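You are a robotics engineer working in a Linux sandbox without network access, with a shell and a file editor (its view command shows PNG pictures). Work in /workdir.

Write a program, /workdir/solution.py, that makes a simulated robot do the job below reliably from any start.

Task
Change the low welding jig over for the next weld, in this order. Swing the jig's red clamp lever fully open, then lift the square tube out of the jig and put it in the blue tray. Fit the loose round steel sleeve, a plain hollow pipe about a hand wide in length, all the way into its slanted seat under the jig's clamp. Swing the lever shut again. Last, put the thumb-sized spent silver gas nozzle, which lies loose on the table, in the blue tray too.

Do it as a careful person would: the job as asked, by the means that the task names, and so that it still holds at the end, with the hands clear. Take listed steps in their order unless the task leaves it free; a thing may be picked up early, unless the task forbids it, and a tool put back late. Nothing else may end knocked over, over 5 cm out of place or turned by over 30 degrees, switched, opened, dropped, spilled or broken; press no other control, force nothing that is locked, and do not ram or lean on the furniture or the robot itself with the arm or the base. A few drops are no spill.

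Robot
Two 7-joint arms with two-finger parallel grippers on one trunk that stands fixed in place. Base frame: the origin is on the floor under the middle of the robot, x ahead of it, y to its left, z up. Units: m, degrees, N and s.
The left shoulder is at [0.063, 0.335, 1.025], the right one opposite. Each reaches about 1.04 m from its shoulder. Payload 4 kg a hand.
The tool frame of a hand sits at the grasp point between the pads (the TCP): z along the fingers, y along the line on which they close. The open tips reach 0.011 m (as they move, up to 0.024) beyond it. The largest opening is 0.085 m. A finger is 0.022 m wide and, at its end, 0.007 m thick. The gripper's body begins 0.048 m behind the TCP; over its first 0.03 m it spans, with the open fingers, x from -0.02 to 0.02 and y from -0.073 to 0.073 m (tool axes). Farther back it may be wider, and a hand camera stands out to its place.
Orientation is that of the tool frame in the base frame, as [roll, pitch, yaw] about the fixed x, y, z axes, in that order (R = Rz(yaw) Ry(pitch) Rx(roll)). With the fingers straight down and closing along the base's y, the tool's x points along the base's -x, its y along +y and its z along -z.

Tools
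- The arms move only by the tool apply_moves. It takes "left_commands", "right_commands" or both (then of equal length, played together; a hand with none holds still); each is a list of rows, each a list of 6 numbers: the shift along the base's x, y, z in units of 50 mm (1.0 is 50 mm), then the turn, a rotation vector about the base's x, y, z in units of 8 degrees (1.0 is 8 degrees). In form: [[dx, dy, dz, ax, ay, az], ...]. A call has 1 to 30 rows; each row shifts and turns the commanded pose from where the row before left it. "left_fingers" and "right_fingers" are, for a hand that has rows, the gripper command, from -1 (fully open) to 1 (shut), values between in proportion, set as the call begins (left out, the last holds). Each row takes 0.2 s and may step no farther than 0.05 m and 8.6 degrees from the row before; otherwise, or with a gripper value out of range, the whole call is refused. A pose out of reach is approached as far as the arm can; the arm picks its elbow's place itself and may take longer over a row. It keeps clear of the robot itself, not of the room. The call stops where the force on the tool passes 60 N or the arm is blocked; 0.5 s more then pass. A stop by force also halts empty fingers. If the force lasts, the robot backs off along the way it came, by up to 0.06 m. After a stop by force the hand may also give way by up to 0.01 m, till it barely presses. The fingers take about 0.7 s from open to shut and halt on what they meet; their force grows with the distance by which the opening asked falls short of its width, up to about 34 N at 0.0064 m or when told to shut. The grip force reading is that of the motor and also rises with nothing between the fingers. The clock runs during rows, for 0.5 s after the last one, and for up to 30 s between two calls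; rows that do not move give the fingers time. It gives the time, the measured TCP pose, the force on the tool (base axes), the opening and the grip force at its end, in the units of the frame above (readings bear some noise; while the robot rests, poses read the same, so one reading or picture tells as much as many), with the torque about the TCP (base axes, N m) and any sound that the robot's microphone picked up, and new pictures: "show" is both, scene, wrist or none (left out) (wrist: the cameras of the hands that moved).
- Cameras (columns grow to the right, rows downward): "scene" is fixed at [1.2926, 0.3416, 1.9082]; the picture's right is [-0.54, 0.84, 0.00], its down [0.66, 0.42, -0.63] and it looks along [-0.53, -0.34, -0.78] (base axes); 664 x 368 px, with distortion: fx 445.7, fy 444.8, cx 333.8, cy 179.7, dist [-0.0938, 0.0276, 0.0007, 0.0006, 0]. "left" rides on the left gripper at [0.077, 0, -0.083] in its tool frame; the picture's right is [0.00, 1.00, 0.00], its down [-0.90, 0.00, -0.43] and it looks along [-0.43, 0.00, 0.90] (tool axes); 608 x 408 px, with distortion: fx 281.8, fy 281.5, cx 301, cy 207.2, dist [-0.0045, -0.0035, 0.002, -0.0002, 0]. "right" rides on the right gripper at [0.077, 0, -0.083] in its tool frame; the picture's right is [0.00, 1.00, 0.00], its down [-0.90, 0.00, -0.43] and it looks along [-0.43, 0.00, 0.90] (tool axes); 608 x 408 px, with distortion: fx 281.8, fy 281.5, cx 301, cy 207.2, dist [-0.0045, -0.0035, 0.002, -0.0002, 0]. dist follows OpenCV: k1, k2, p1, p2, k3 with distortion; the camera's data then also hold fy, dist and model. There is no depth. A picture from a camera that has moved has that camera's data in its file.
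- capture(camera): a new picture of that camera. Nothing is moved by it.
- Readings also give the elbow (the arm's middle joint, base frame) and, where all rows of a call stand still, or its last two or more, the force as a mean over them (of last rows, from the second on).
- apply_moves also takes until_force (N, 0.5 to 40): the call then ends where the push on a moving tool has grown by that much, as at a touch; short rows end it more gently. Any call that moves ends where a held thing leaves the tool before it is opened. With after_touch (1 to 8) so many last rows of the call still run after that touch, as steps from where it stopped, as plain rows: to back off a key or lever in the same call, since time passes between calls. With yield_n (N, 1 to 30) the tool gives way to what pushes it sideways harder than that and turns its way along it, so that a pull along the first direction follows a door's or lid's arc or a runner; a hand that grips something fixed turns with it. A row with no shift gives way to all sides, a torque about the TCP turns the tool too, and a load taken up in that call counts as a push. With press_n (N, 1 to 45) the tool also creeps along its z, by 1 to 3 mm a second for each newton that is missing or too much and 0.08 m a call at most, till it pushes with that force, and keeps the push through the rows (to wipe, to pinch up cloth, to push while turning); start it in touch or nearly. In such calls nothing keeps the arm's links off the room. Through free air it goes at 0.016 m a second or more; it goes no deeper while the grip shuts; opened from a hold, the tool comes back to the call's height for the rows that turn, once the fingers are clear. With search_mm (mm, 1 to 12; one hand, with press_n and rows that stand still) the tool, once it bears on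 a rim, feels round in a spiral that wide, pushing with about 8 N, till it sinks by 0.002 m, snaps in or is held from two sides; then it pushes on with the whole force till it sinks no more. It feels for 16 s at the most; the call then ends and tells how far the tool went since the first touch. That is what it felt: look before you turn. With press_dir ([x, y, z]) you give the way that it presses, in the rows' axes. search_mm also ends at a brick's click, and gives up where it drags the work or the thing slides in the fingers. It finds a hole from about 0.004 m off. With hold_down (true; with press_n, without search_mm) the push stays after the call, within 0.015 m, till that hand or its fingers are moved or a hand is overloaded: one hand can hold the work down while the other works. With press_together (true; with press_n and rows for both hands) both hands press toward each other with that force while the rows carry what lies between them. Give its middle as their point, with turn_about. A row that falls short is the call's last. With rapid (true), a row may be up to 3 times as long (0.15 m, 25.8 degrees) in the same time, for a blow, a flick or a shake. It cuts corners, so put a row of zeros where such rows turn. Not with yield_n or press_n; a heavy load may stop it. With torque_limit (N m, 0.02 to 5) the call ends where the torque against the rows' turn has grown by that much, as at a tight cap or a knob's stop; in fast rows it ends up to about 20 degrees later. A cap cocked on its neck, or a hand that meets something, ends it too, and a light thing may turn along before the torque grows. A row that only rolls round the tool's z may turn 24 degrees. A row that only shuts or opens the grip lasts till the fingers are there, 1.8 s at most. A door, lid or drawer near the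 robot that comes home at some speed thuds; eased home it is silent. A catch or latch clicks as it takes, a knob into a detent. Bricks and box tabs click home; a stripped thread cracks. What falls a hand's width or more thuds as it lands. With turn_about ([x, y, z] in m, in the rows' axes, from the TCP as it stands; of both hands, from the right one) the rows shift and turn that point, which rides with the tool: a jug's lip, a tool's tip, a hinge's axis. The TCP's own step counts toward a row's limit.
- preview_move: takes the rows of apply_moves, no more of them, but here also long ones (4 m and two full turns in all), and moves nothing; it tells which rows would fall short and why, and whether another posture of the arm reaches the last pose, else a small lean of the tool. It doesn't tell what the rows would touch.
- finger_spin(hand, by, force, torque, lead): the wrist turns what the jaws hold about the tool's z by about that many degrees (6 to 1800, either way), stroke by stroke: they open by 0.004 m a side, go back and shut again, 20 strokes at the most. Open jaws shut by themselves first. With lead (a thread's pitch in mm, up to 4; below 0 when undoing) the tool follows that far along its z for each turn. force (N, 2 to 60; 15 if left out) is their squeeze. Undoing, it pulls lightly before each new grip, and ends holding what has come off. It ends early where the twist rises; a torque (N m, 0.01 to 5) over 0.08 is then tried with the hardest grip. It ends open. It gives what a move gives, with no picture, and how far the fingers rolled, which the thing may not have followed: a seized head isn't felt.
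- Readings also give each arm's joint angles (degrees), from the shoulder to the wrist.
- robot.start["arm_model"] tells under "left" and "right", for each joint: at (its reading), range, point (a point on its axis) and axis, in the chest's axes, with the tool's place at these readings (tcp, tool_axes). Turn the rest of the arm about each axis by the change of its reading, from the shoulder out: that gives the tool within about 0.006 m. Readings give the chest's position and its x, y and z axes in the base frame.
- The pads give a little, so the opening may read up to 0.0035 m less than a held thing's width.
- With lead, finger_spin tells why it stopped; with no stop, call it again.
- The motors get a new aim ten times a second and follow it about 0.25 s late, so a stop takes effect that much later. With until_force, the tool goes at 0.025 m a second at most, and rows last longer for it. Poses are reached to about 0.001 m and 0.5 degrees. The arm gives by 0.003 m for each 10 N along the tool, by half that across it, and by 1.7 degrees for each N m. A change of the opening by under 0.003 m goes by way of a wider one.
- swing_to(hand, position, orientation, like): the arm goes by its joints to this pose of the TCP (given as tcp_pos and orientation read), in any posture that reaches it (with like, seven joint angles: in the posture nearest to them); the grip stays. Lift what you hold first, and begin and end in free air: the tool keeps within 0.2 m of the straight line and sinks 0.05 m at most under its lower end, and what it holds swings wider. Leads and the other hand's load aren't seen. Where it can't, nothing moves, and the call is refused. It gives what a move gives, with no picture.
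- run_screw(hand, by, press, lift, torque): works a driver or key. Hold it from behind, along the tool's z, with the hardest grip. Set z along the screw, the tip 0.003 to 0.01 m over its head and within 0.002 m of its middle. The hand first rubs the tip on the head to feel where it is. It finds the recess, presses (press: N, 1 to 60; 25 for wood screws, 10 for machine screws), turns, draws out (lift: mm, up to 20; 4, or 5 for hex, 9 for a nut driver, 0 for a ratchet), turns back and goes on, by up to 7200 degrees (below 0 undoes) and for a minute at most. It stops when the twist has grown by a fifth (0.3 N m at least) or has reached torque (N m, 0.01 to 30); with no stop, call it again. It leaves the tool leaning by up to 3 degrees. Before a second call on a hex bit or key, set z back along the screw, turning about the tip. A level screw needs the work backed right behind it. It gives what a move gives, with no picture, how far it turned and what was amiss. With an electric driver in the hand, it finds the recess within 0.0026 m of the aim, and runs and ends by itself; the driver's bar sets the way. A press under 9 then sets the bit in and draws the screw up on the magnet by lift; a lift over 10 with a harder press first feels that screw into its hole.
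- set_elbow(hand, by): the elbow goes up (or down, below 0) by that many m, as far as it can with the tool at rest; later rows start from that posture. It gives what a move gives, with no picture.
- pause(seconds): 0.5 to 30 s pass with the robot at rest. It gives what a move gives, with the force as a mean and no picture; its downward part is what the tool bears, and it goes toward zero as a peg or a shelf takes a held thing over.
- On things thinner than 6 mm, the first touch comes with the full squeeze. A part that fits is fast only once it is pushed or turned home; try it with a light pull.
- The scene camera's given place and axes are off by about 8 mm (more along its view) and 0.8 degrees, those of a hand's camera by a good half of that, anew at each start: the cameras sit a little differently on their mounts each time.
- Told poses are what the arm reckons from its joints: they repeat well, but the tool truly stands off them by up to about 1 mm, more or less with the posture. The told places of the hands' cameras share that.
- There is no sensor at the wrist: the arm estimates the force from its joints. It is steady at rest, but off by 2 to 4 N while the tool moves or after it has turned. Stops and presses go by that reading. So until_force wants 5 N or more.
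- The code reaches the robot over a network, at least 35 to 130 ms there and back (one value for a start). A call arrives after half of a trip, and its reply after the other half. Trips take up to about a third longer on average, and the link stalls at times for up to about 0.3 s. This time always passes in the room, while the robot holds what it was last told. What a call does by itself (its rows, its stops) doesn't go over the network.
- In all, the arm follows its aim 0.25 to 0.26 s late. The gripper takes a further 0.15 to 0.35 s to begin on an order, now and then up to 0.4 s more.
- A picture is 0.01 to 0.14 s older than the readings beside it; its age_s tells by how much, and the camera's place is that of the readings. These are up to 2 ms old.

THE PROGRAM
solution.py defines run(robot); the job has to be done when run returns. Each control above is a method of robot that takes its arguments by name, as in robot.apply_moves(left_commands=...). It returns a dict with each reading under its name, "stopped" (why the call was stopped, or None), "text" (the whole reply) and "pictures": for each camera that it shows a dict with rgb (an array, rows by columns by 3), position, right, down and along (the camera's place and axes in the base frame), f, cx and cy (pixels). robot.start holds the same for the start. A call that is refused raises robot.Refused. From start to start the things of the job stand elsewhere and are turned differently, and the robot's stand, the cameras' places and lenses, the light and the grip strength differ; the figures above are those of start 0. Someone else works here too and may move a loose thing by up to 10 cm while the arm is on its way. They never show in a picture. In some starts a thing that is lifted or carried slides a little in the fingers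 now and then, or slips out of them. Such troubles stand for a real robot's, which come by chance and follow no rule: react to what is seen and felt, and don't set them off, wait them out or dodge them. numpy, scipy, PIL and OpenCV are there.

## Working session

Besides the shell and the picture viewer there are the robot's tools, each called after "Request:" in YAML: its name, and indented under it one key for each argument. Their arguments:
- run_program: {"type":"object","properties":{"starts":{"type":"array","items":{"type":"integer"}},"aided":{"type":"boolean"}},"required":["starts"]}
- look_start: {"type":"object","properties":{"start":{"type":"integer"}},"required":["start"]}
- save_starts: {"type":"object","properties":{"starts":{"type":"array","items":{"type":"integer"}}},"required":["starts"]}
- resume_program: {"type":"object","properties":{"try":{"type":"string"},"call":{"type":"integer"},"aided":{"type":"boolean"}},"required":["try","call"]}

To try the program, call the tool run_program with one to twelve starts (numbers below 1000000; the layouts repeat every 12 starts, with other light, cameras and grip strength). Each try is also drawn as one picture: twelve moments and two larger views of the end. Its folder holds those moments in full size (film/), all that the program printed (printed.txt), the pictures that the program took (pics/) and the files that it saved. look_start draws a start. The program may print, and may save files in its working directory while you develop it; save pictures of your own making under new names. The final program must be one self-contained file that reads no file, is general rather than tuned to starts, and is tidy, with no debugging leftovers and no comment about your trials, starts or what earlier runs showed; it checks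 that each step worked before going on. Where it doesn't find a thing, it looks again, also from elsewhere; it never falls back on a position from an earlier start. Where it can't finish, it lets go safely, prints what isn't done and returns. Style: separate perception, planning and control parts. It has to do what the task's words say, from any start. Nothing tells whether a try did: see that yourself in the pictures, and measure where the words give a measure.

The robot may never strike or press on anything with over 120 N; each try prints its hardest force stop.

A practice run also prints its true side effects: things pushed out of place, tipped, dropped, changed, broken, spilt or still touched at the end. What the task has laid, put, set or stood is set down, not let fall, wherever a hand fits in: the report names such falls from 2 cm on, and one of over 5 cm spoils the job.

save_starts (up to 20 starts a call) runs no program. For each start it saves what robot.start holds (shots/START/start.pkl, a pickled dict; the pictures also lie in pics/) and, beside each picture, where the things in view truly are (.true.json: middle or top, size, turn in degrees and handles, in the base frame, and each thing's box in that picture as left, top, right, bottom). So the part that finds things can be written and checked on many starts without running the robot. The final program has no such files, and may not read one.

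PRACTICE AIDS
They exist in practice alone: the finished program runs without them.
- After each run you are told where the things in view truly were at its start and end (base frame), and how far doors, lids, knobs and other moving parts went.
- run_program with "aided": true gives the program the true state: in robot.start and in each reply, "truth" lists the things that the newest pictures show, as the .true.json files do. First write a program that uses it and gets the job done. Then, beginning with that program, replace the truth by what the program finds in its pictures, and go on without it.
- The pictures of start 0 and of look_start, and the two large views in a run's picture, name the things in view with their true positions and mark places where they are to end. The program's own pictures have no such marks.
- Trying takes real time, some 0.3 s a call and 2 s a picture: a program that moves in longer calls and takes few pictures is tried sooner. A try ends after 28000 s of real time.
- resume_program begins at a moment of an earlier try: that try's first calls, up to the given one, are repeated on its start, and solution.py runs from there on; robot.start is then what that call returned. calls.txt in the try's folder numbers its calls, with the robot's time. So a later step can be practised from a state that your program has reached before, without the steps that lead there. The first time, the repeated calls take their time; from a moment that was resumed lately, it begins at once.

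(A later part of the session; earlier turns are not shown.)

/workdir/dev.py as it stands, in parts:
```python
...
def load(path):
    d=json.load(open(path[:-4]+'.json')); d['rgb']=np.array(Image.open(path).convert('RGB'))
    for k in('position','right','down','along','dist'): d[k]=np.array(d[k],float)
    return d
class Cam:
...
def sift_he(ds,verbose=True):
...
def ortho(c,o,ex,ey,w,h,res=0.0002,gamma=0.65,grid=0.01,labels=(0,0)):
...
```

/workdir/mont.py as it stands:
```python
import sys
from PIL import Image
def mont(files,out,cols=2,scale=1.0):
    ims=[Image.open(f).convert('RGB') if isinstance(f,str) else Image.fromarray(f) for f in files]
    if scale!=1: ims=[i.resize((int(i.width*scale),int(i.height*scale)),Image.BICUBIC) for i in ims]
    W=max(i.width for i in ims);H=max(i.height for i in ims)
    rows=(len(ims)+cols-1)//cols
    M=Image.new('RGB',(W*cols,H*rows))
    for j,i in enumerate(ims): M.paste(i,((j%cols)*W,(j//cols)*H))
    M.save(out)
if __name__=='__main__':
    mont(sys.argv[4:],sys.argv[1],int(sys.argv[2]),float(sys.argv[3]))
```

View /workdir/viz/m.png

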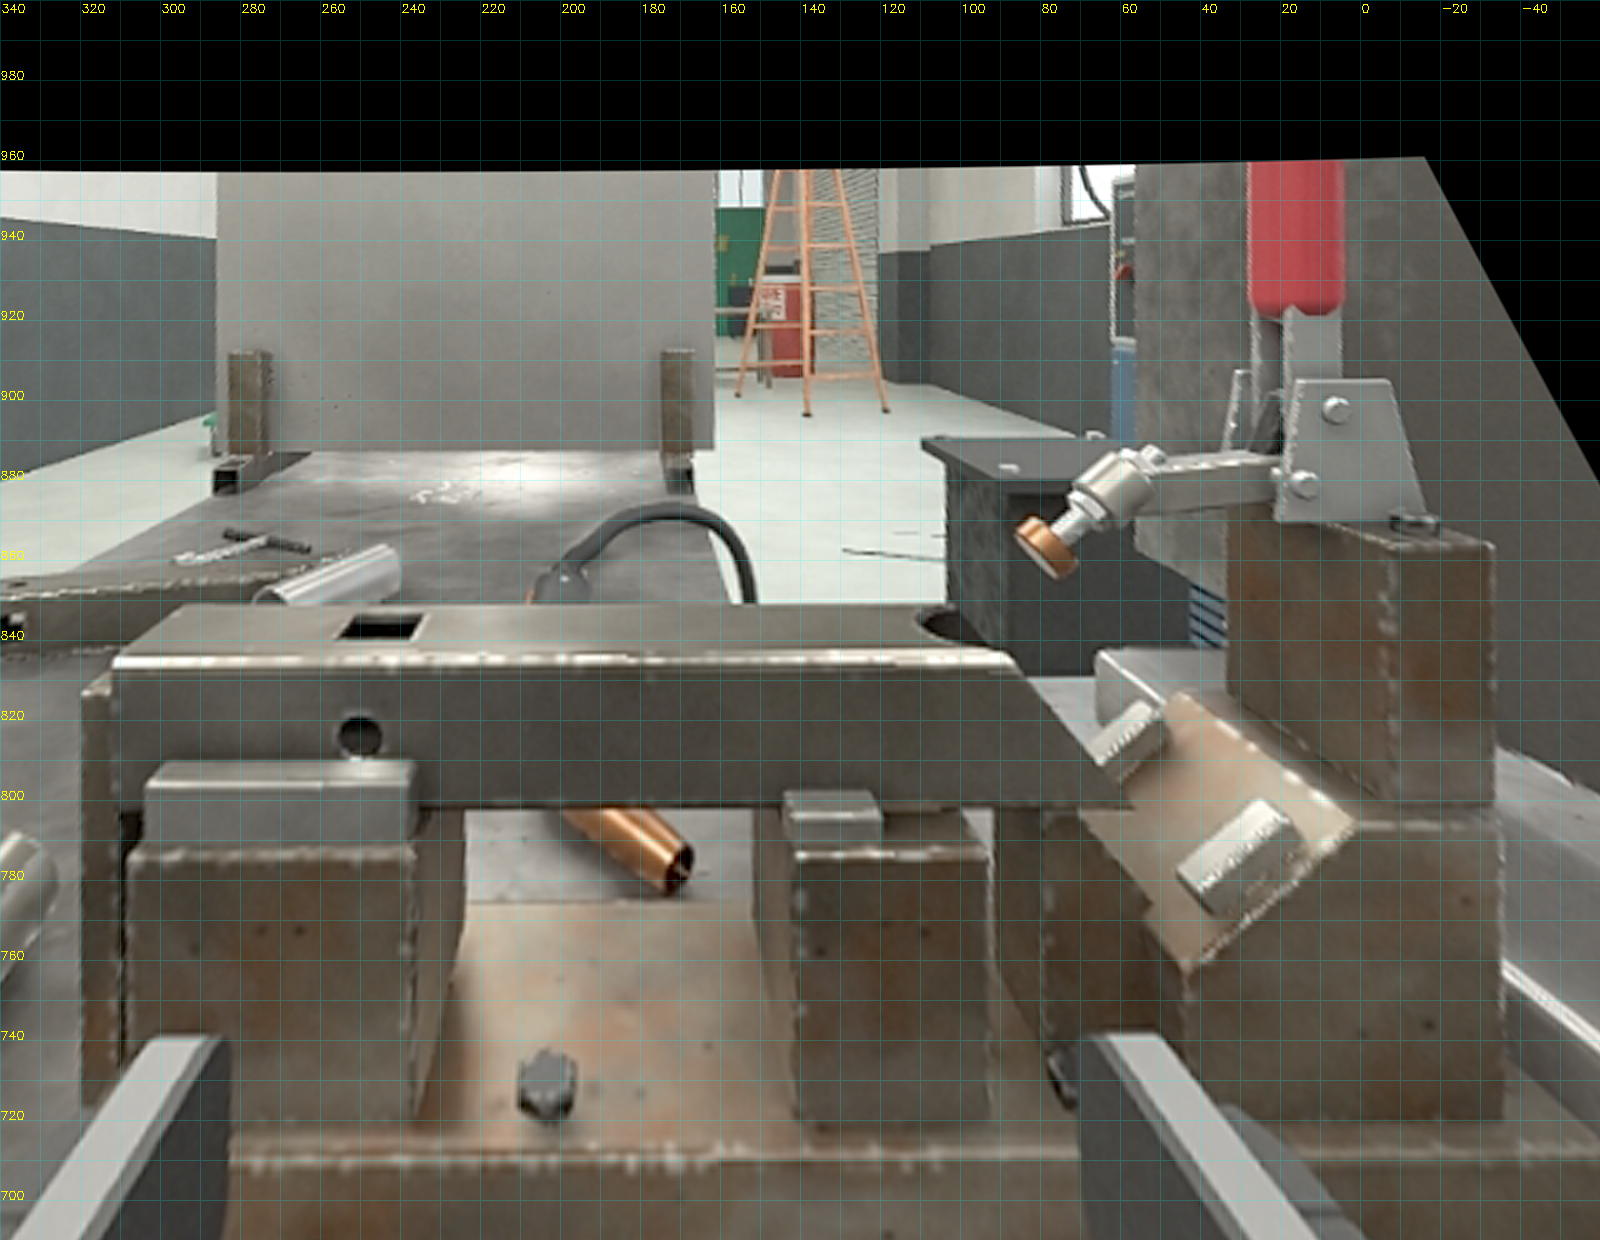

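```bash
cd /workdir; cat > x_lib.py <<'EOF'
import numpy as np
from scipy.spatial.transform import Rotation as Rot
def unit(v):
    v=np.asarray(v,float); return v/np.linalg.norm(v)
def R2rpy(R): return Rot.from_matrix(R).as_euler('xyz',degrees=True)
def rpy2R(o): return Rot.from_euler('xyz',o,degrees=True).as_matrix()
def rot(ax,deg): return Rot.from_rotvec(unit(ax)*np.radians(deg)).as_matrix()
def frame(z,x):
    z=unit(z); x=unit(np.array(x,float)-z*(z@x)); return np.c_[x,np.cross(z,x),z]
CAM_P=np.array([0.077,0,-0.083])
_a=np.radians(25.5)
CAM_R=np.array([[0,1,0],[-np.cos(_a),0,-np.sin(_a)],[-np.sin(_a),0,np.cos(_a)]]).T
def view_pose(eye,target,down):
    a=unit(np.array(target)-eye); d=np.array(down,float); d=unit(d-a*(d@a)); r=np.cross(d,a)
    R=np.c_[r,d,a]@CAM_R.T
    return np.array(eye)-R@CAM_P,R
class H:
    def __init__(s,robot,name):
        s.robot=robot;s.n=name;s.r=robot.start
    def pose(s): return np.array(s.r[s.n+'_tcp_pos']),rpy2R(s.r[s.n+'_orientation'])
    def log(s,tag):
        r=s.r;n=s.n
        print(tag,n[0],'t',r['t'],r[n+'_tcp_pos'],r[n+'_orientation'],'F',r[n+'_contact_force'],'T',r[n+'_torque'],'w',r[n+'_gripper_width'],r[n+'_grip_force'],'q',r[n+'_joint angles'],r['stopped'] or '',[l for l in r['text'].split('\n') if not l.startswith(('left_','right_','chest','t:'))])
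    def rows(s,way,step,turn):
        p,R=s.pose();out=[]
        for q,Q in way:
            d=np.array(q)-p; w=Rot.from_matrix(Q@R.T).as_rotvec(degrees=True)
            n=int(max(1,np.ceil(np.linalg.norm(d)/step),np.ceil(np.linalg.norm(w)/turn)))
            out+=[list(np.r_[d/0.05,w/8]/n)]*n; p,R=np.array(q),Q
        return out
    def go(s,way,tag='',step=0.03,turn=7,**kw):
        rows=s.rows(way,step,turn)
        for i in range(0,len(rows),30):
            s.r=s.robot.apply_moves(**{s.n+'_commands':rows[i:i+30]},**kw)
            if s.r['stopped']: break
        s.log(tag)
        p,R=s.pose(); print('     err',np.round((p-way[-1][0])*1000,1),np.round(Rot.from_matrix(R@way[-1][1].T).as_rotvec(degrees=True),1))
        return s.r
    def grip(s,w,tag='grip'):
        s.r=s.robot.apply_moves(**{s.n+'_commands':[[0]*6]*3,s.n+'_fingers':float(np.clip(1-2*w/0.085,-1,1))}); s.log(tag)
    def swing(s,p,R,like=None,tag='swing'):
        kw={} if like is None else {'like':list(like)}
        s.r=s.robot.swing_to(hand=s.n,position=list(map(float,p)),orientation=R2rpy(R).tolist(),**kw); s.log(tag)
    def pic(s,c=None):
        return s.robot.capture(camera=c or s.n)
def truth(r):
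    return {t['name']:t for t in r['truth']}
EOF
cat > x1.py <<'EOF'
def run(robot):
    T=truth(robot.start) if isinstance(robot.start['truth'],list) else None
    J=np.array(T['jig clamp lever']['pivot'])*[1,1,0]
    L=H(robot,'left');Rr=H(robot,'right')
    # lever, right hand
    p,R=Rr.pose()
    R1=rot([0,0,1],-90)@R
    R2=frame([0.3,0,-1],[1,0,0])
    Rr.go([(p,R1),(p,R2)],'flip')
    G=frame([1,0,0],rot([1,0,0],-20)@np.array([0,0,1.]))
    G=frame([1,0,0],[0,0,1.])
    piv=J+[0,0,0.897]; g=piv+[0,0,0.062]
    Rr.grip(0.05)
    Rr.go([(g+[-0.1,0,0.03],G),(g+[-0.08,0,0],G)],'pre'); Rr.pic()
    Rr.go([(g,G)],'at',step=0.02); Rr.pic()
    Rr.grip(0.0)
    for a in range(5,60,5):
        Q=rot([1,0,0],a)
        r=Rr.go([(piv+Q@(g-piv),Q@G)],'a%d'%a,turn=2.6)
        if r['stopped']: break
    Rr.pic('scene');Rr.pic()
    Rr.grip(0.05)
    p,R=Rr.pose()
    Rr.go([(p+[-0.1,0,0],R),(np.array([0.35,-0.42,1.15]),frame([0.5,0,-1],[1,0,0]))],'back')
    # tube
    p,R=L.pose()
    L.go([(p,rot([0,0,1],90)@R),(p,frame([0.3,0,-1],[1,0,0]))],'flip')
    G=frame([1,0,0],[0,1,0]); g=J+[0,0.19,0.817]
    L.grip(0.065)
    L.go([(g+[-0.1,0,0.15],G),(g+[-0.08,0,0.0],G)],'pre'); L.pic()
    L.go([(g,G)],'at',step=0.02); L.pic(); L.pic('scene')
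    L.grip(0)
    L.go([(g+[0,0,0.02],G)],'lift',step=0.005); L.pic()
    L.go([(g+[0,0,0.05],G)],'lift',step=0.01)
    tr=np.array(T['tube tray']['centre']); 
    d=np.array([tr[0]+0.05,tr[1],0.73]); D=frame([0,0,-1],[0,1,0])
    L.go([(g+[-0.1,0,0.05],G),(d+[0,0,0.1],D)],'carry',step=0.02,turn=5); L.pic()
    L.go([(d+[0,0,0.02],D)],'down',step=0.02)
    L.go([(d+[0,0,-0.01],D)],'touch',step=0.003,until_force=6); L.pic()
    L.grip(0.065)
    L.go([(d+[0,0,0.25],D)],'up')
    for e,t,dn in [((-0.15,0.2,1.02),(0,0.04,0.82),(0,0,-1)),((-0.08,0.18,0.97),(0,0.04,0.80),(0,0,-1)),((-0.2,0.1,0.93),(0,0.05,0.82),(0,0,-1)),((-0.12,0.1,1.02),(0,0.05,0.80),(0,0,-1)),((-0.15,0.22,1.02),(0,0.2,0.8),(0,0,-1))]:
        L.go([view_pose(J+e,J+t,dn)],'view'); L.pic()
EOF
cat x_lib.py x1.py > solution.py
```

```text
(no output)
```

Request:
run_program:
  starts: [4]
  aided: true

```text
start 4: the program ran to its end; ended at 76 s after 50 calls; force stops 0; side effects: none; picture: runs/003_start4/film.png
truly, at the start (base frame, m): jig clamp lever middle [0.836, -0.072, 0.947], turned to -0.0 degrees (shut 0.0, open 55.0); square tube middle [0.836, 0.11, 0.817], turned -90.0 degrees; tube tray middle [0.439, 0.198, 0.72], turned 82.0 degrees; round sleeve middle [0.452, -0.057, 0.755], turned 117.0 degrees; sleeve seat top [0.836, -0.039, 0.786], turned -90.0 degrees; spent gas nozzle middle [0.758, 0.185, 0.715], turned -109.0 degrees
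truly, at the end (base frame, m): jig clamp lever middle [0.836, -0.112, 0.926], turned to 54.5 degrees (shut 0.0, open 55.0); square tube middle [0.489, 0.189, 0.729], turned -90.0 degrees; tube tray middle [0.439, 0.198, 0.72], turned 82.0 degrees; round sleeve middle [0.452, -0.057, 0.755], turned 117.0 degrees; sleeve seat top [0.836, -0.039, 0.786], turned -90.0 degrees; spent gas nozzle middle [0.758, 0.185, 0.715], turned -109.0 degrees; jig clamp arm middle [0.836, -0.061, 0.908], turned to 93.1 degrees (shut -1.0, open 97.0); right spatter screen middle [0.916, -0.214, 1.041], turned 180.0 degrees; wire offcut middle [0.677, 0.099, 0.707], turned -90.0 degrees; box section middle [0.839, -0.164, 0.725], turned -90.0 degrees; nut middle [0.614, 0.032, 0.709], turned -80.0 degrees; welded bracket middle [0.727, 0.374, 0.725], turned -125.0 degrees; gas nozzle middle [0.942, 0.11, 0.717], turned 135.0 degrees; welded bracket middle [0.902, 0.4, 0.725], turned -124.0 degrees; torch trigger middle [1.086, 0.125, 0.719], turned to -0.0 degrees (shut 0.0, open 8.0); welding torch middle [1.074, 0.126, 0.719], turned 135.0 degrees
truly, parts that move: jig clamp lever turns from 0 (shut) to 55 (open) degrees: -0 at the start, -0 to 54.5 on the way, 54.5 at the end; jig clamp arm turns from -1 (shut) to 97 (open) degrees: 0 at the start, -0.2 to 93.1 on the way, 93.1 at the end; side clamp ram slides from -1 (shut) to 51 (open) mm: -0 at the start, -0 to -0 on the way, -0 at the end; torch trigger turns from 0 (shut) to 8 (open) degrees: -0 at the start, -0 to -0 on the way, -0 at the end
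.0, -130.0]"]
     err [-0.4 -0.8  1.2] [-0.1 -0.   0.3]
touch l t 59.1 [0.4887, 0.1986, 0.7316] [180.0, 0.1, 89.8] F [1.4, -0.1, -3.6] T [0.06, 0.3, 0.09] w 0.04 29.2 q [40.9, 50.5, 36.9, 107.4, -47.9, 38.8, -64.4] stopped in row 9 (left hand): the force on the tool changed by as much as was asked; the commanded pose now lies on the row's line, as far along as the tool got ["left joints allow a turn about the tool's z of: [340.0, -130.0]", "stopped in row 9 (left hand): the force on the tool changed by as much as was asked; the commanded pose now lies on the row's line, as far along as the tool got"]
     err [-0.3  0.6 11.6] [-0.1  0.  -0.2]
grip l t 60.7 [0.489, 0.1984, 0.7314] [180.0, 0.1, 89.8] F [1.3, 0.0, 2.1] T [0.01, 0.35, 0.12] w 0.0656 0.0 q [40.8, 50.6, 36.8, 107.3, -47.9, 38.9, -64.5]  ["left joints allow a turn about the tool's z of: [340.0, -130.0]"]
up l t 63.8 [0.4883, 0.1986, 0.979] [179.7, -0.1, 89.9] F [0.8, -0.5, 1.1] T [0.05, 0.17, 0.13] w 0.0656 0.0 q [53.0, 28.7, 55.0, 92.9, -24.5, 71.0, -83.3]  ["left joints allow a turn about the tool's z of: [290.0, -130.0]"]
     err [-0.7  0.6 -1. ] [ 0.1 -0.3 -0.1]
view l t 68.5 [0.7265, 0.0873, 0.9231] [-179.6, -73.2, -47.1] F [2.1, 0.3, 1.7] T [0.01, 0.46, -0.07] w 0.0656 0.1 q [5.6, 50.2, 3.6, 103.2, 52.9, -57.2, -23.7]  ["left joints allow a turn about the tool's z of: [310.0, -350.0]"]
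     err [1.4 1.  0.9] [ 0.  -0.1  0.1]
view l t 69.7 [0.7803, 0.0644, 0.8671] [179.7, -68.9, -60.1] F [0.9, 0.5, 1.4] T [0.15, 0.46, 0.1] w 0.0656 0.1 q [3.6, 62.7, 4.4, 76.8, 78.4, -57.0, -44.2]  ["left joints allow a turn about the tool's z of: [310.0, -130.0]"]
     err [-0.4 -0.3 -1.3] [ 0.   0.1 -0.1]
view l t 72.2 [0.7132, 0.0091, 0.8499] [177.7, -87.3, -11.7] F [2.7, -2.0, 1.3] T [-0.15, 0.55, 0.29] w 0.0656 0.1 q [28.0, 69.7, -9.5, 104.0, -17.6, -83.7, 10.3]  ["left joints allow a turn about the tool's z of: [280.0, -280.0]"]
     err [0.1 0.4 0.6] [-0.1  0.1  0. ]
view l t 74.0 [0.7394, 0.017, 0.9103] [180.0, -56.3, -22.6] F [1.6, -0.6, 0.9] T [0.03, 0.52, 0.03] w 0.0656 0.0 q [13.2, 46.4, -20.0, 96.4, -32.9, -22.1, 40.5]  ["left joints allow a turn about the tool's z of: [350.0, -350.0]"]
     err [-0.5 -1.   0.5] [-0.1 -0.2  0. ]
view l t 75.5 [0.7192, 0.145, 0.9121] [179.7, -59.8, -7.7] F [1.8, -2.2, 1.3] T [-0.12, 0.47, 0.32] w 0.0656 0.0 q [6.6, 42.7, -20.1, 110.9, -30.7, -38.3, 30.0]  ["left joints allow a turn about the tool's z of: [340.0, -330.0]"]
     err [0.1 1.4 0.3] [-0.1  0.2 -0.4]
```

```bash
cd /workdir; sed -e 's/\["[a-z]* joints allow.*//' runs/003_start4/printed.txt | cut -c1-230 | head -64; python3 mont.py viz/m.png 3 0.8 $(ls runs/003_start4/pics/*.png | tail -n +4); ls runs/003_start4/pics/*.png
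```

```text
flip r t 6.0 [0.4188, -0.1884, 1.0913] [-180.0, -16.8, -0.1] F [-0.7, 3.5, 2.1] T [-0.35, 0.15, -0.27] w 0.0851 0.0 q [-4.7, 0.3, -32.0, 100.4, 8.6, 64.6, -30.2]  
     err [-0.3  0.4 -0.4] [-0.  -0.1 -0.1]
grip r t 7.7 [0.4188, -0.1884, 1.0913] [-180.0, -16.8, -0.1] F [-0.8, 3.9, 2.1] T [-0.47, 0.13, -0.26] w 0.0504 0.1 q [-4.7, 0.2, -32.1, 100.4, 8.6, 64.6, -30.1]  
pre r t 11.7 [0.7561, -0.0716, 0.9604] [162.8, -90.0, 17.3] F [-0.6, 2.8, 3.0] T [0.38, 0.61, -0.05] w 0.0504 0.0 q [23.9, 58.4, -14.9, 101.7, 148.3, 78.7, -158.3]  
     err [0.1 0.4 1.4] [-0.   0.   0.1]
at r t 13.1 [0.836, -0.073, 0.9585] [161.2, -89.8, 18.7] F [-0.2, 2.0, 1.6] T [0.34, 0.38, 0.02] w 0.0504 0.1 q [21.3, 62.3, -12.9, 87.0, 150.6, 67.2, -154.9]  
     err [ 0.  -1.  -0.5] [-0.1  0.2 -0.1]
grip r t 14.9 [0.8359, -0.072, 0.9583] [-155.0, -89.8, -24.9] F [0.2, 4.5, 3.2] T [0.29, 0.71, -0.24] w 0.0187 28.5 q [21.3, 62.3, -13.0, 87.0, 150.7, 67.2, -155.1]  
a5 r t 15.8 [0.8357, -0.0768, 0.9582] [-90.2, -85.4, -89.9] F [0.6, 4.9, 1.9] T [0.3, 0.74, -0.1] w 0.0187 29.0 q [20.0, 62.6, -14.4, 87.3, 151.6, 68.2, -159.0]  
     err [-0.3  0.6 -0.6] [-0.4  0.  -0.1]
a10 r t 17.0 [0.8358, -0.0824, 0.9573] [-90.1, -80.1, -90.0] F [1.4, 5.5, 3.6] T [0.36, 0.57, 0.05] w 0.0187 28.3 q [18.4, 62.8, -16.2, 87.9, 152.9, 68.9, -163.6]  
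     err [-0.2  0.4 -0.8] [-0.1  0.  -0.1]
a15 r t 17.9 [0.8357, -0.0879, 0.9561] [-90.2, -74.9, -89.9] F [0.5, 5.9, 4.1] T [0.19, 0.82, -0.21] w 0.0187 28.9 q [16.8, 63.0, -17.9, 88.5, 154.1, 69.7, -168.1]  
     err [-0.3  0.1 -0.8] [ 0.1  0.1 -0.1]
a20 r t 18.9 [0.8358, -0.0929, 0.9547] [-90.1, -70.0, -89.8] F [0.9, 5.8, 3.6] T [0.25, 0.76, -0.08] w 0.0187 28.1 q [13.5, 64.1, -22.6, 88.9, 156.5, 71.3, -170.1]  
     err [-0.2  0.3 -0.6] [-0.   0.   0.1]
a25 r t 19.8 [0.8358, -0.0977, 0.9526] [-90.1, -65.2, -89.7] F [-0.2, 6.0, 3.6] T [0.16, 0.7, -0.03] w 0.0187 29.0 q [9.9, 65.6, -28.2, 89.2, 159.1, 73.0, -171.2]  
     err [-0.2  0.5 -0.6] [-0.2  0.   0.2]
a30 r t 20.9 [0.8358, -0.1023, 0.9503] [-90.2, -60.3, -89.8] F [2.0, 7.1, 5.3] T [0.23, 0.99, 0.05] w 0.0187 29.0 q [6.5, 67.6, -33.7, 89.4, 161.6, 74.7, -172.2]  
     err [-0.2  0.7 -0.4] [-0.3  0.1  0. ]
a35 r t 22.1 [0.8358, -0.1074, 0.9472] [-90.4, -54.6, -89.7] F [3.2, 6.5, 4.0] T [0.24, 0.64, 0.29] w 0.0187 28.8 q [4.0, 69.2, -37.5, 89.7, 163.6, 75.8, -175.1]  
     err [-0.2  0.2 -0.6] [ 0.4  0.2 -0. ]
a40 r t 23.0 [0.8358, -0.1113, 0.9443] [-90.3, -50.2, -89.8] F [1.1, 8.4, 2.8] T [0.25, 0.36, 0.18] w 0.0187 29.3 q [0.7, 72.1, -43.4, 89.8, 166.8, 77.3, -174.9]  
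     err [-0.2  0.6 -0.2] [-0.2  0.2 -0. ]
a45 r t 24.2 [0.8358, -0.1154, 0.9405] [-90.1, -44.7, -89.9] F [1.2, 8.2, 3.3] T [0.28, 0.59, 0.09] w 0.0187 29.3 q [-2.6, 75.7, -49.6, 90.0, 170.7, 78.7, -175.1]  
     err [-0.2  0.4 -0.3] [0.3 0.1 0. ]
a50 r t 25.1 [0.8358, -0.1187, 0.9368] [-90.0, -40.4, -90.0] F [1.0, 6.9, 3.6] T [0.17, 0.69, 0.22] w 0.0187 28.8 q [-5.2, 79.0, -54.8, 90.1, 174.0, 79.5, -174.8]  
     err [-0.2  0.8 -0.1] [-0.4 -0.   0. ]
a55 r t 26.2 [0.836, -0.122, 0.933] [-90.6, -35.5, -90.1] F [0.6, 6.7, 1.7] T [-0.06, 0.21, 0.21] w 0.0187 28.9 q [-6.9, 81.9, -59.2, 90.0, 175.9, 80.1, -175.4]  
     err [0.  0.8 0.4] [-0.5  0.5 -0.4]
grip r t 28.3 [0.836, -0.1219, 0.9331] [-90.5, -35.5, -90.1] F [2.1, 1.6, 3.1] T [0.35, 0.52, 0.05] w 0.0504 0.0 q [-6.9, 81.9, -59.1, 90.0, 175.9, 80.1, -175.4]  
back r t 29.0 [0.836, -0.1219, 0.9331] [-90.5, -35.5, -90.1] F [2.1, 1.5, 3.2] T [0.32, 0.52, 0.09] w 0.0504 0.0 q [-6.9, 81.9, -59.1, 90.0, 175.9, 80.1, -175.4]  ['right hand out of reach, approached as far as the arm can: row 1 
     err [ 486.   298.1 -216.9] [ 48.3 -58.2 -30.6]
flip l t 35.0 [0.4221, 0.1822, 1.104] [180.0, -16.8, 0.1] F [3.3, -1.4, 3.7] T [0.16, 0.47, -0.01] w 0.0851 0.1 q [-5.1, 0.9, -33.6, 97.5, 9.1, 67.2, -31.0]  
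     err [-0.2  0.   0.1] [ 0.  -0.1  0.1]
grip l t 36.5 [0.422, 0.1824, 1.1042] [180.0, -16.8, 0.0] F [4.0, -1.7, 4.1] T [0.22, 0.59, 0.1] w 0.0651 0.0 q [-5.2, 0.9, -33.6, 97.4, 9.2, 67.2, -30.9]  
pre l t 41.8 [0.7562, 0.1178, 0.8159] [89.9, 0.2, 90.1] F [1.8, -1.8, 2.4] T [0.2, 0.51, 0.31] w 0.0651 0.0 q [31.6, 75.7, 4.2, 98.3, -30.8, -82.8, -90.7]  
     err [ 0.2 -0.2 -1.1] [-0.2 -0.1  0.1]
at l t 43.3 [0.8357, 0.1192, 0.8177] [90.1, -0.2, 89.6] F [3.1, -1.1, 2.8] T [0.17, 0.6, 0.17] w 0.0651 0.0 q [27.5, 77.5, 5.7, 84.2, -27.4, -70.9, -86.5]  
     err [-0.3  1.2  0.7] [ 0.2  0.1 -0.4]
grip l t 45.9 [0.8354, 0.1192, 0.8173] [90.4, -0.2, 89.7] F [3.7, -1.1, 3.0] T [0.24, 0.61, 0.12] w 0.04 28.2 q [27.5, 77.3, 5.7, 84.4, -27.4, -70.6, -86.4]  
lift l t 47.4 [0.8355, 0.1179, 0.8376] [89.9, -0.1, 90.1] F [2.7, 0.3, -3.0] T [0.2, 0.52, 0.03] w 0.04 28.4 q [27.7, 75.1, 5.5, 85.5, -28.1, -70.4, -85.5]  
     err [-0.5 -0.1  0.6] [ 0.1 -0.1  0.1]
lift l t 48.6 [0.8355, 0.1179, 0.8666] [90.0, -0.1, 90.1] F [1.2, -1.1, -5.1] T [0.09, 0.21, 0.12] w 0.04 28.7 q [28.1, 71.3, 6.0, 87.6, -28.2, -68.7, -85.1]  
     err [-0.5 -0.1 -0.4] [0.1 0.  0.1]
carry l t 54.5 [0.4904, 0.1974, 0.8282] [-179.9, 0.0, 90.3] F [3.4, -0.1, -3.0] T [0.08, 0.3, -0.09] w 0.04 28.3 q [47.0, 41.4, 46.7, 104.3, -38.0, 51.4, -72.7]  
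     err [ 1.4 -0.6 -1.8] [-0.   0.1  0.3]
down l t 56.6 [0.4886, 0.1972, 0.7512] [-180.0, 0.1, 90.3] F [1.6, -1.4, -3.4] T [0.27, 0.06, -0.17] w 0.04 28.8 q [42.4, 48.7, 39.1, 107.1, -45.9, 41.4, -66.6]  
     err [-0.4 -0.8  1.2] [-0.1 -0.   0.3]
touch l t 59.1 [0.4887, 0.1986, 0.7316] [180.0, 0.1, 89.8] F [1.4, -0.1, -3.6] T [0.06, 0.3, 0.09] w 0.04 29.2 q [40.9, 50.5, 36.9, 107.4, -47.9, 38.8, -64.4] stopped in row 9 (left hand): the force on the tool changed by as much 
     err [-0.3  0.6 11.6] [-0.1  0.  -0.2]
grip l t 60.7 [0.489, 0.1984, 0.7314] [180.0, 0.1, 89.8] F [1.3, 0.0, 2.1] T [0.01, 0.35, 0.12] w 0.0656 0.0 q [40.8, 50.6, 36.8, 107.3, -47.9, 38.9, -64.5]  
up l t 63.8 [0.4883, 0.1986, 0.979] [179.7, -0.1, 89.9] F [0.8, -0.5, 1.1] T [0.05, 0.17, 0.13] w 0.0656 0.0 q [53.0, 28.7, 55.0, 92.9, -24.5, 71.0, -83.3]  
     err [-0.7  0.6 -1. ] [ 0.1 -0.3 -0.1]
view l t 68.5 [0.7265, 0.0873, 0.9231] [-179.6, -73.2, -47.1] F [2.1, 0.3, 1.7] T [0.01, 0.46, -0.07] w 0.0656 0.1 q [5.6, 50.2, 3.6, 103.2, 52.9, -57.2, -23.7]  
     err [1.4 1.  0.9] [ 0.  -0.1  0.1]
view l t 69.7 [0.7803, 0.0644, 0.8671] [179.7, -68.9, -60.1] F [0.9, 0.5, 1.4] T [0.15, 0.46, 0.1] w 0.0656 0.1 q [3.6, 62.7, 4.4, 76.8, 78.4, -57.0, -44.2]  
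     err [-0.4 -0.3 -1.3] [ 0.   0.1 -0.1]
view l t 72.2 [0.7132, 0.0091, 0.8499] [177.7, -87.3, -11.7] F [2.7, -2.0, 1.3] T [-0.15, 0.55, 0.29] w 0.0656 0.1 q [28.0, 69.7, -9.5, 104.0, -17.6, -83.7, 10.3]  
     err [0.1 0.4 0.6] [-0.1  0.1  0. ]
view l t 74.0 [0.7394, 0.017, 0.9103] [180.0, -56.3, -22.6] F [1.6, -0.6, 0.9] T [0.03, 0.52, 0.03] w 0.0656 0.0 q [13.2, 46.4, -20.0, 96.4, -32.9, -22.1, 40.5]  
     err [-0.5 -1.   0.5] [-0.1 -0.2  0. ]
view l t 75.5 [0.7192, 0.145, 0.9121] [179.7, -59.8, -7.7] F [1.8, -2.2, 1.3] T [-0.12, 0.47, 0.32] w 0.0656 0.0 q [6.6, 42.7, -20.1, 110.9, -30.7, -38.3, 30.0]  
     err [0.1 1.4 0.3] [-0.1  0.2 -0.4]
runs/003_start4/pics/000_left.png
runs/003_start4/pics/000_right.png
runs/003_start4/pics/000_scene.png
runs/003_start4/pics/006_right.png
runs/003_start4/pics/008_right.png
runs/003_start4/pics/023_scene.png
runs/003_start4/pics/024_right.png
runs/003_start4/pics/032_left.png
runs/003_start4/pics/034_left.png
runs/003_start4/pics/035_scene.png
runs/003_start4/pics/038_left.png
runs/003_start4/pics/043_left.png
runs/003_start4/pics/046_left.png
runs/003_start4/pics/052_left.png
runs/003_start4/pics/054_left.png
runs/003_start4/pics/056_left.png
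runs/003_start4/pics/059_left.png
runs/003_start4/pics/061_left.png
```

View /workdir/viz/m.png

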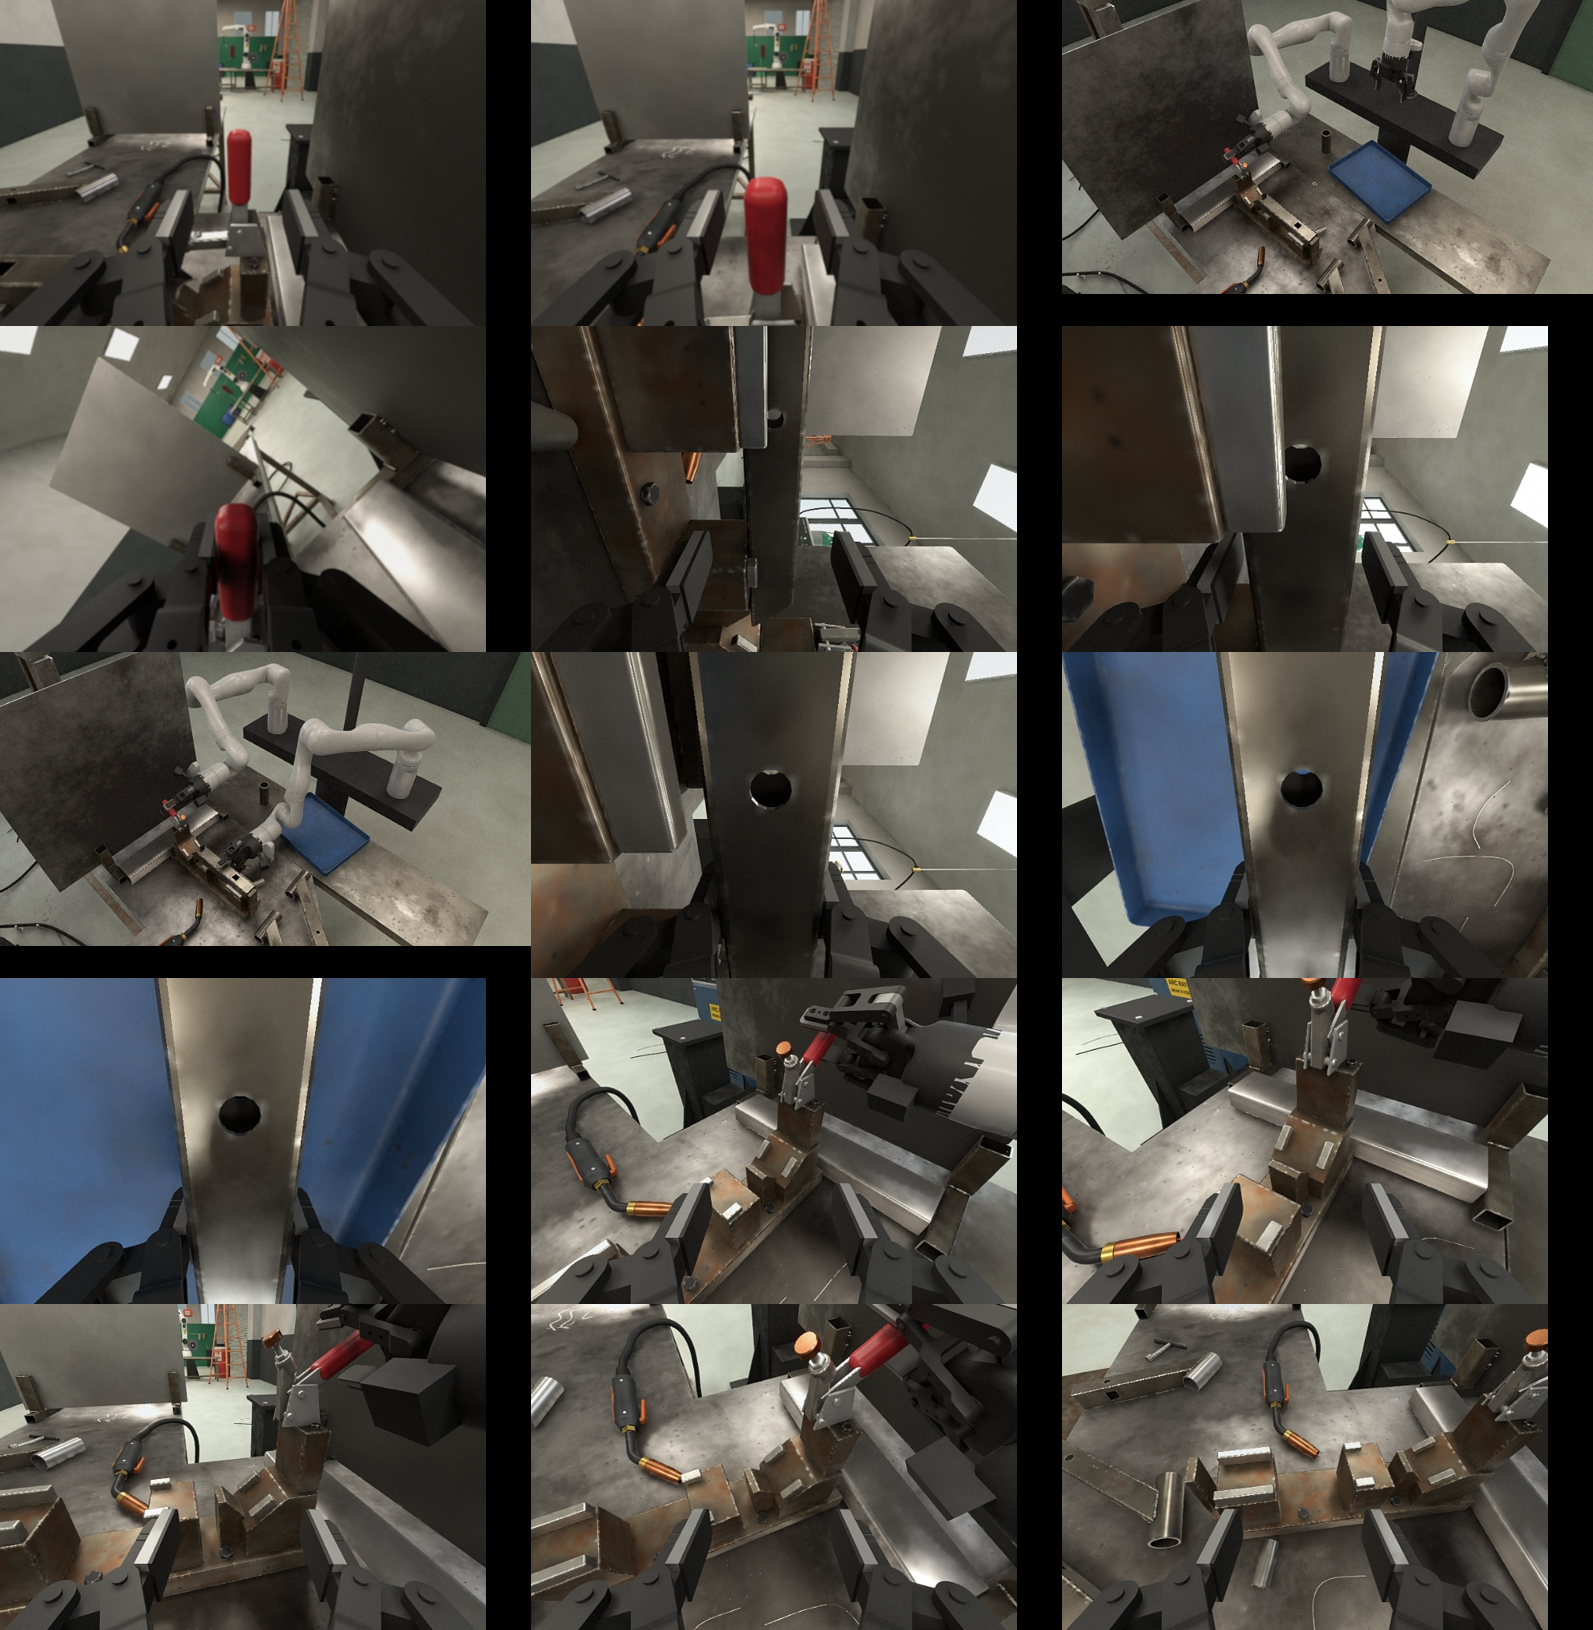

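```bash
cd /workdir; python3 -c "
from dev import *
fs=sorted(glob.glob('runs/003_start4/pics/*left.png'))
fs=[fs[0]]+fs[-5:]
ds=[load(f) for f in fs]
he=sift_he(ds); np.save('he003.npy',he)
C=[Cam(d,he) for d in ds]
J=np.array([0.836,-0.072,0])
a=ortho(C[3],J+[-0.035,0.16,0.97],(0,-1,0),(0,0,-1),0.22,0.27,res=0.00025,labels=(0.16,0.97))
b=ortho(C[2],J+[-0.035,0.16,0.97],(0,-1,0),(0,0,-1),0.22,0.27,res=0.00025,labels=(0.16,0.97))
mont([a,b],'viz/m.png',2)
"
```

```text
he [-1.9412 -4.5286  1.1517] [-0.5556  0.0862 -0.4217] 1278 310 [0.1533 0.227  0.3583 0.5854 0.5747 0.7512]
```

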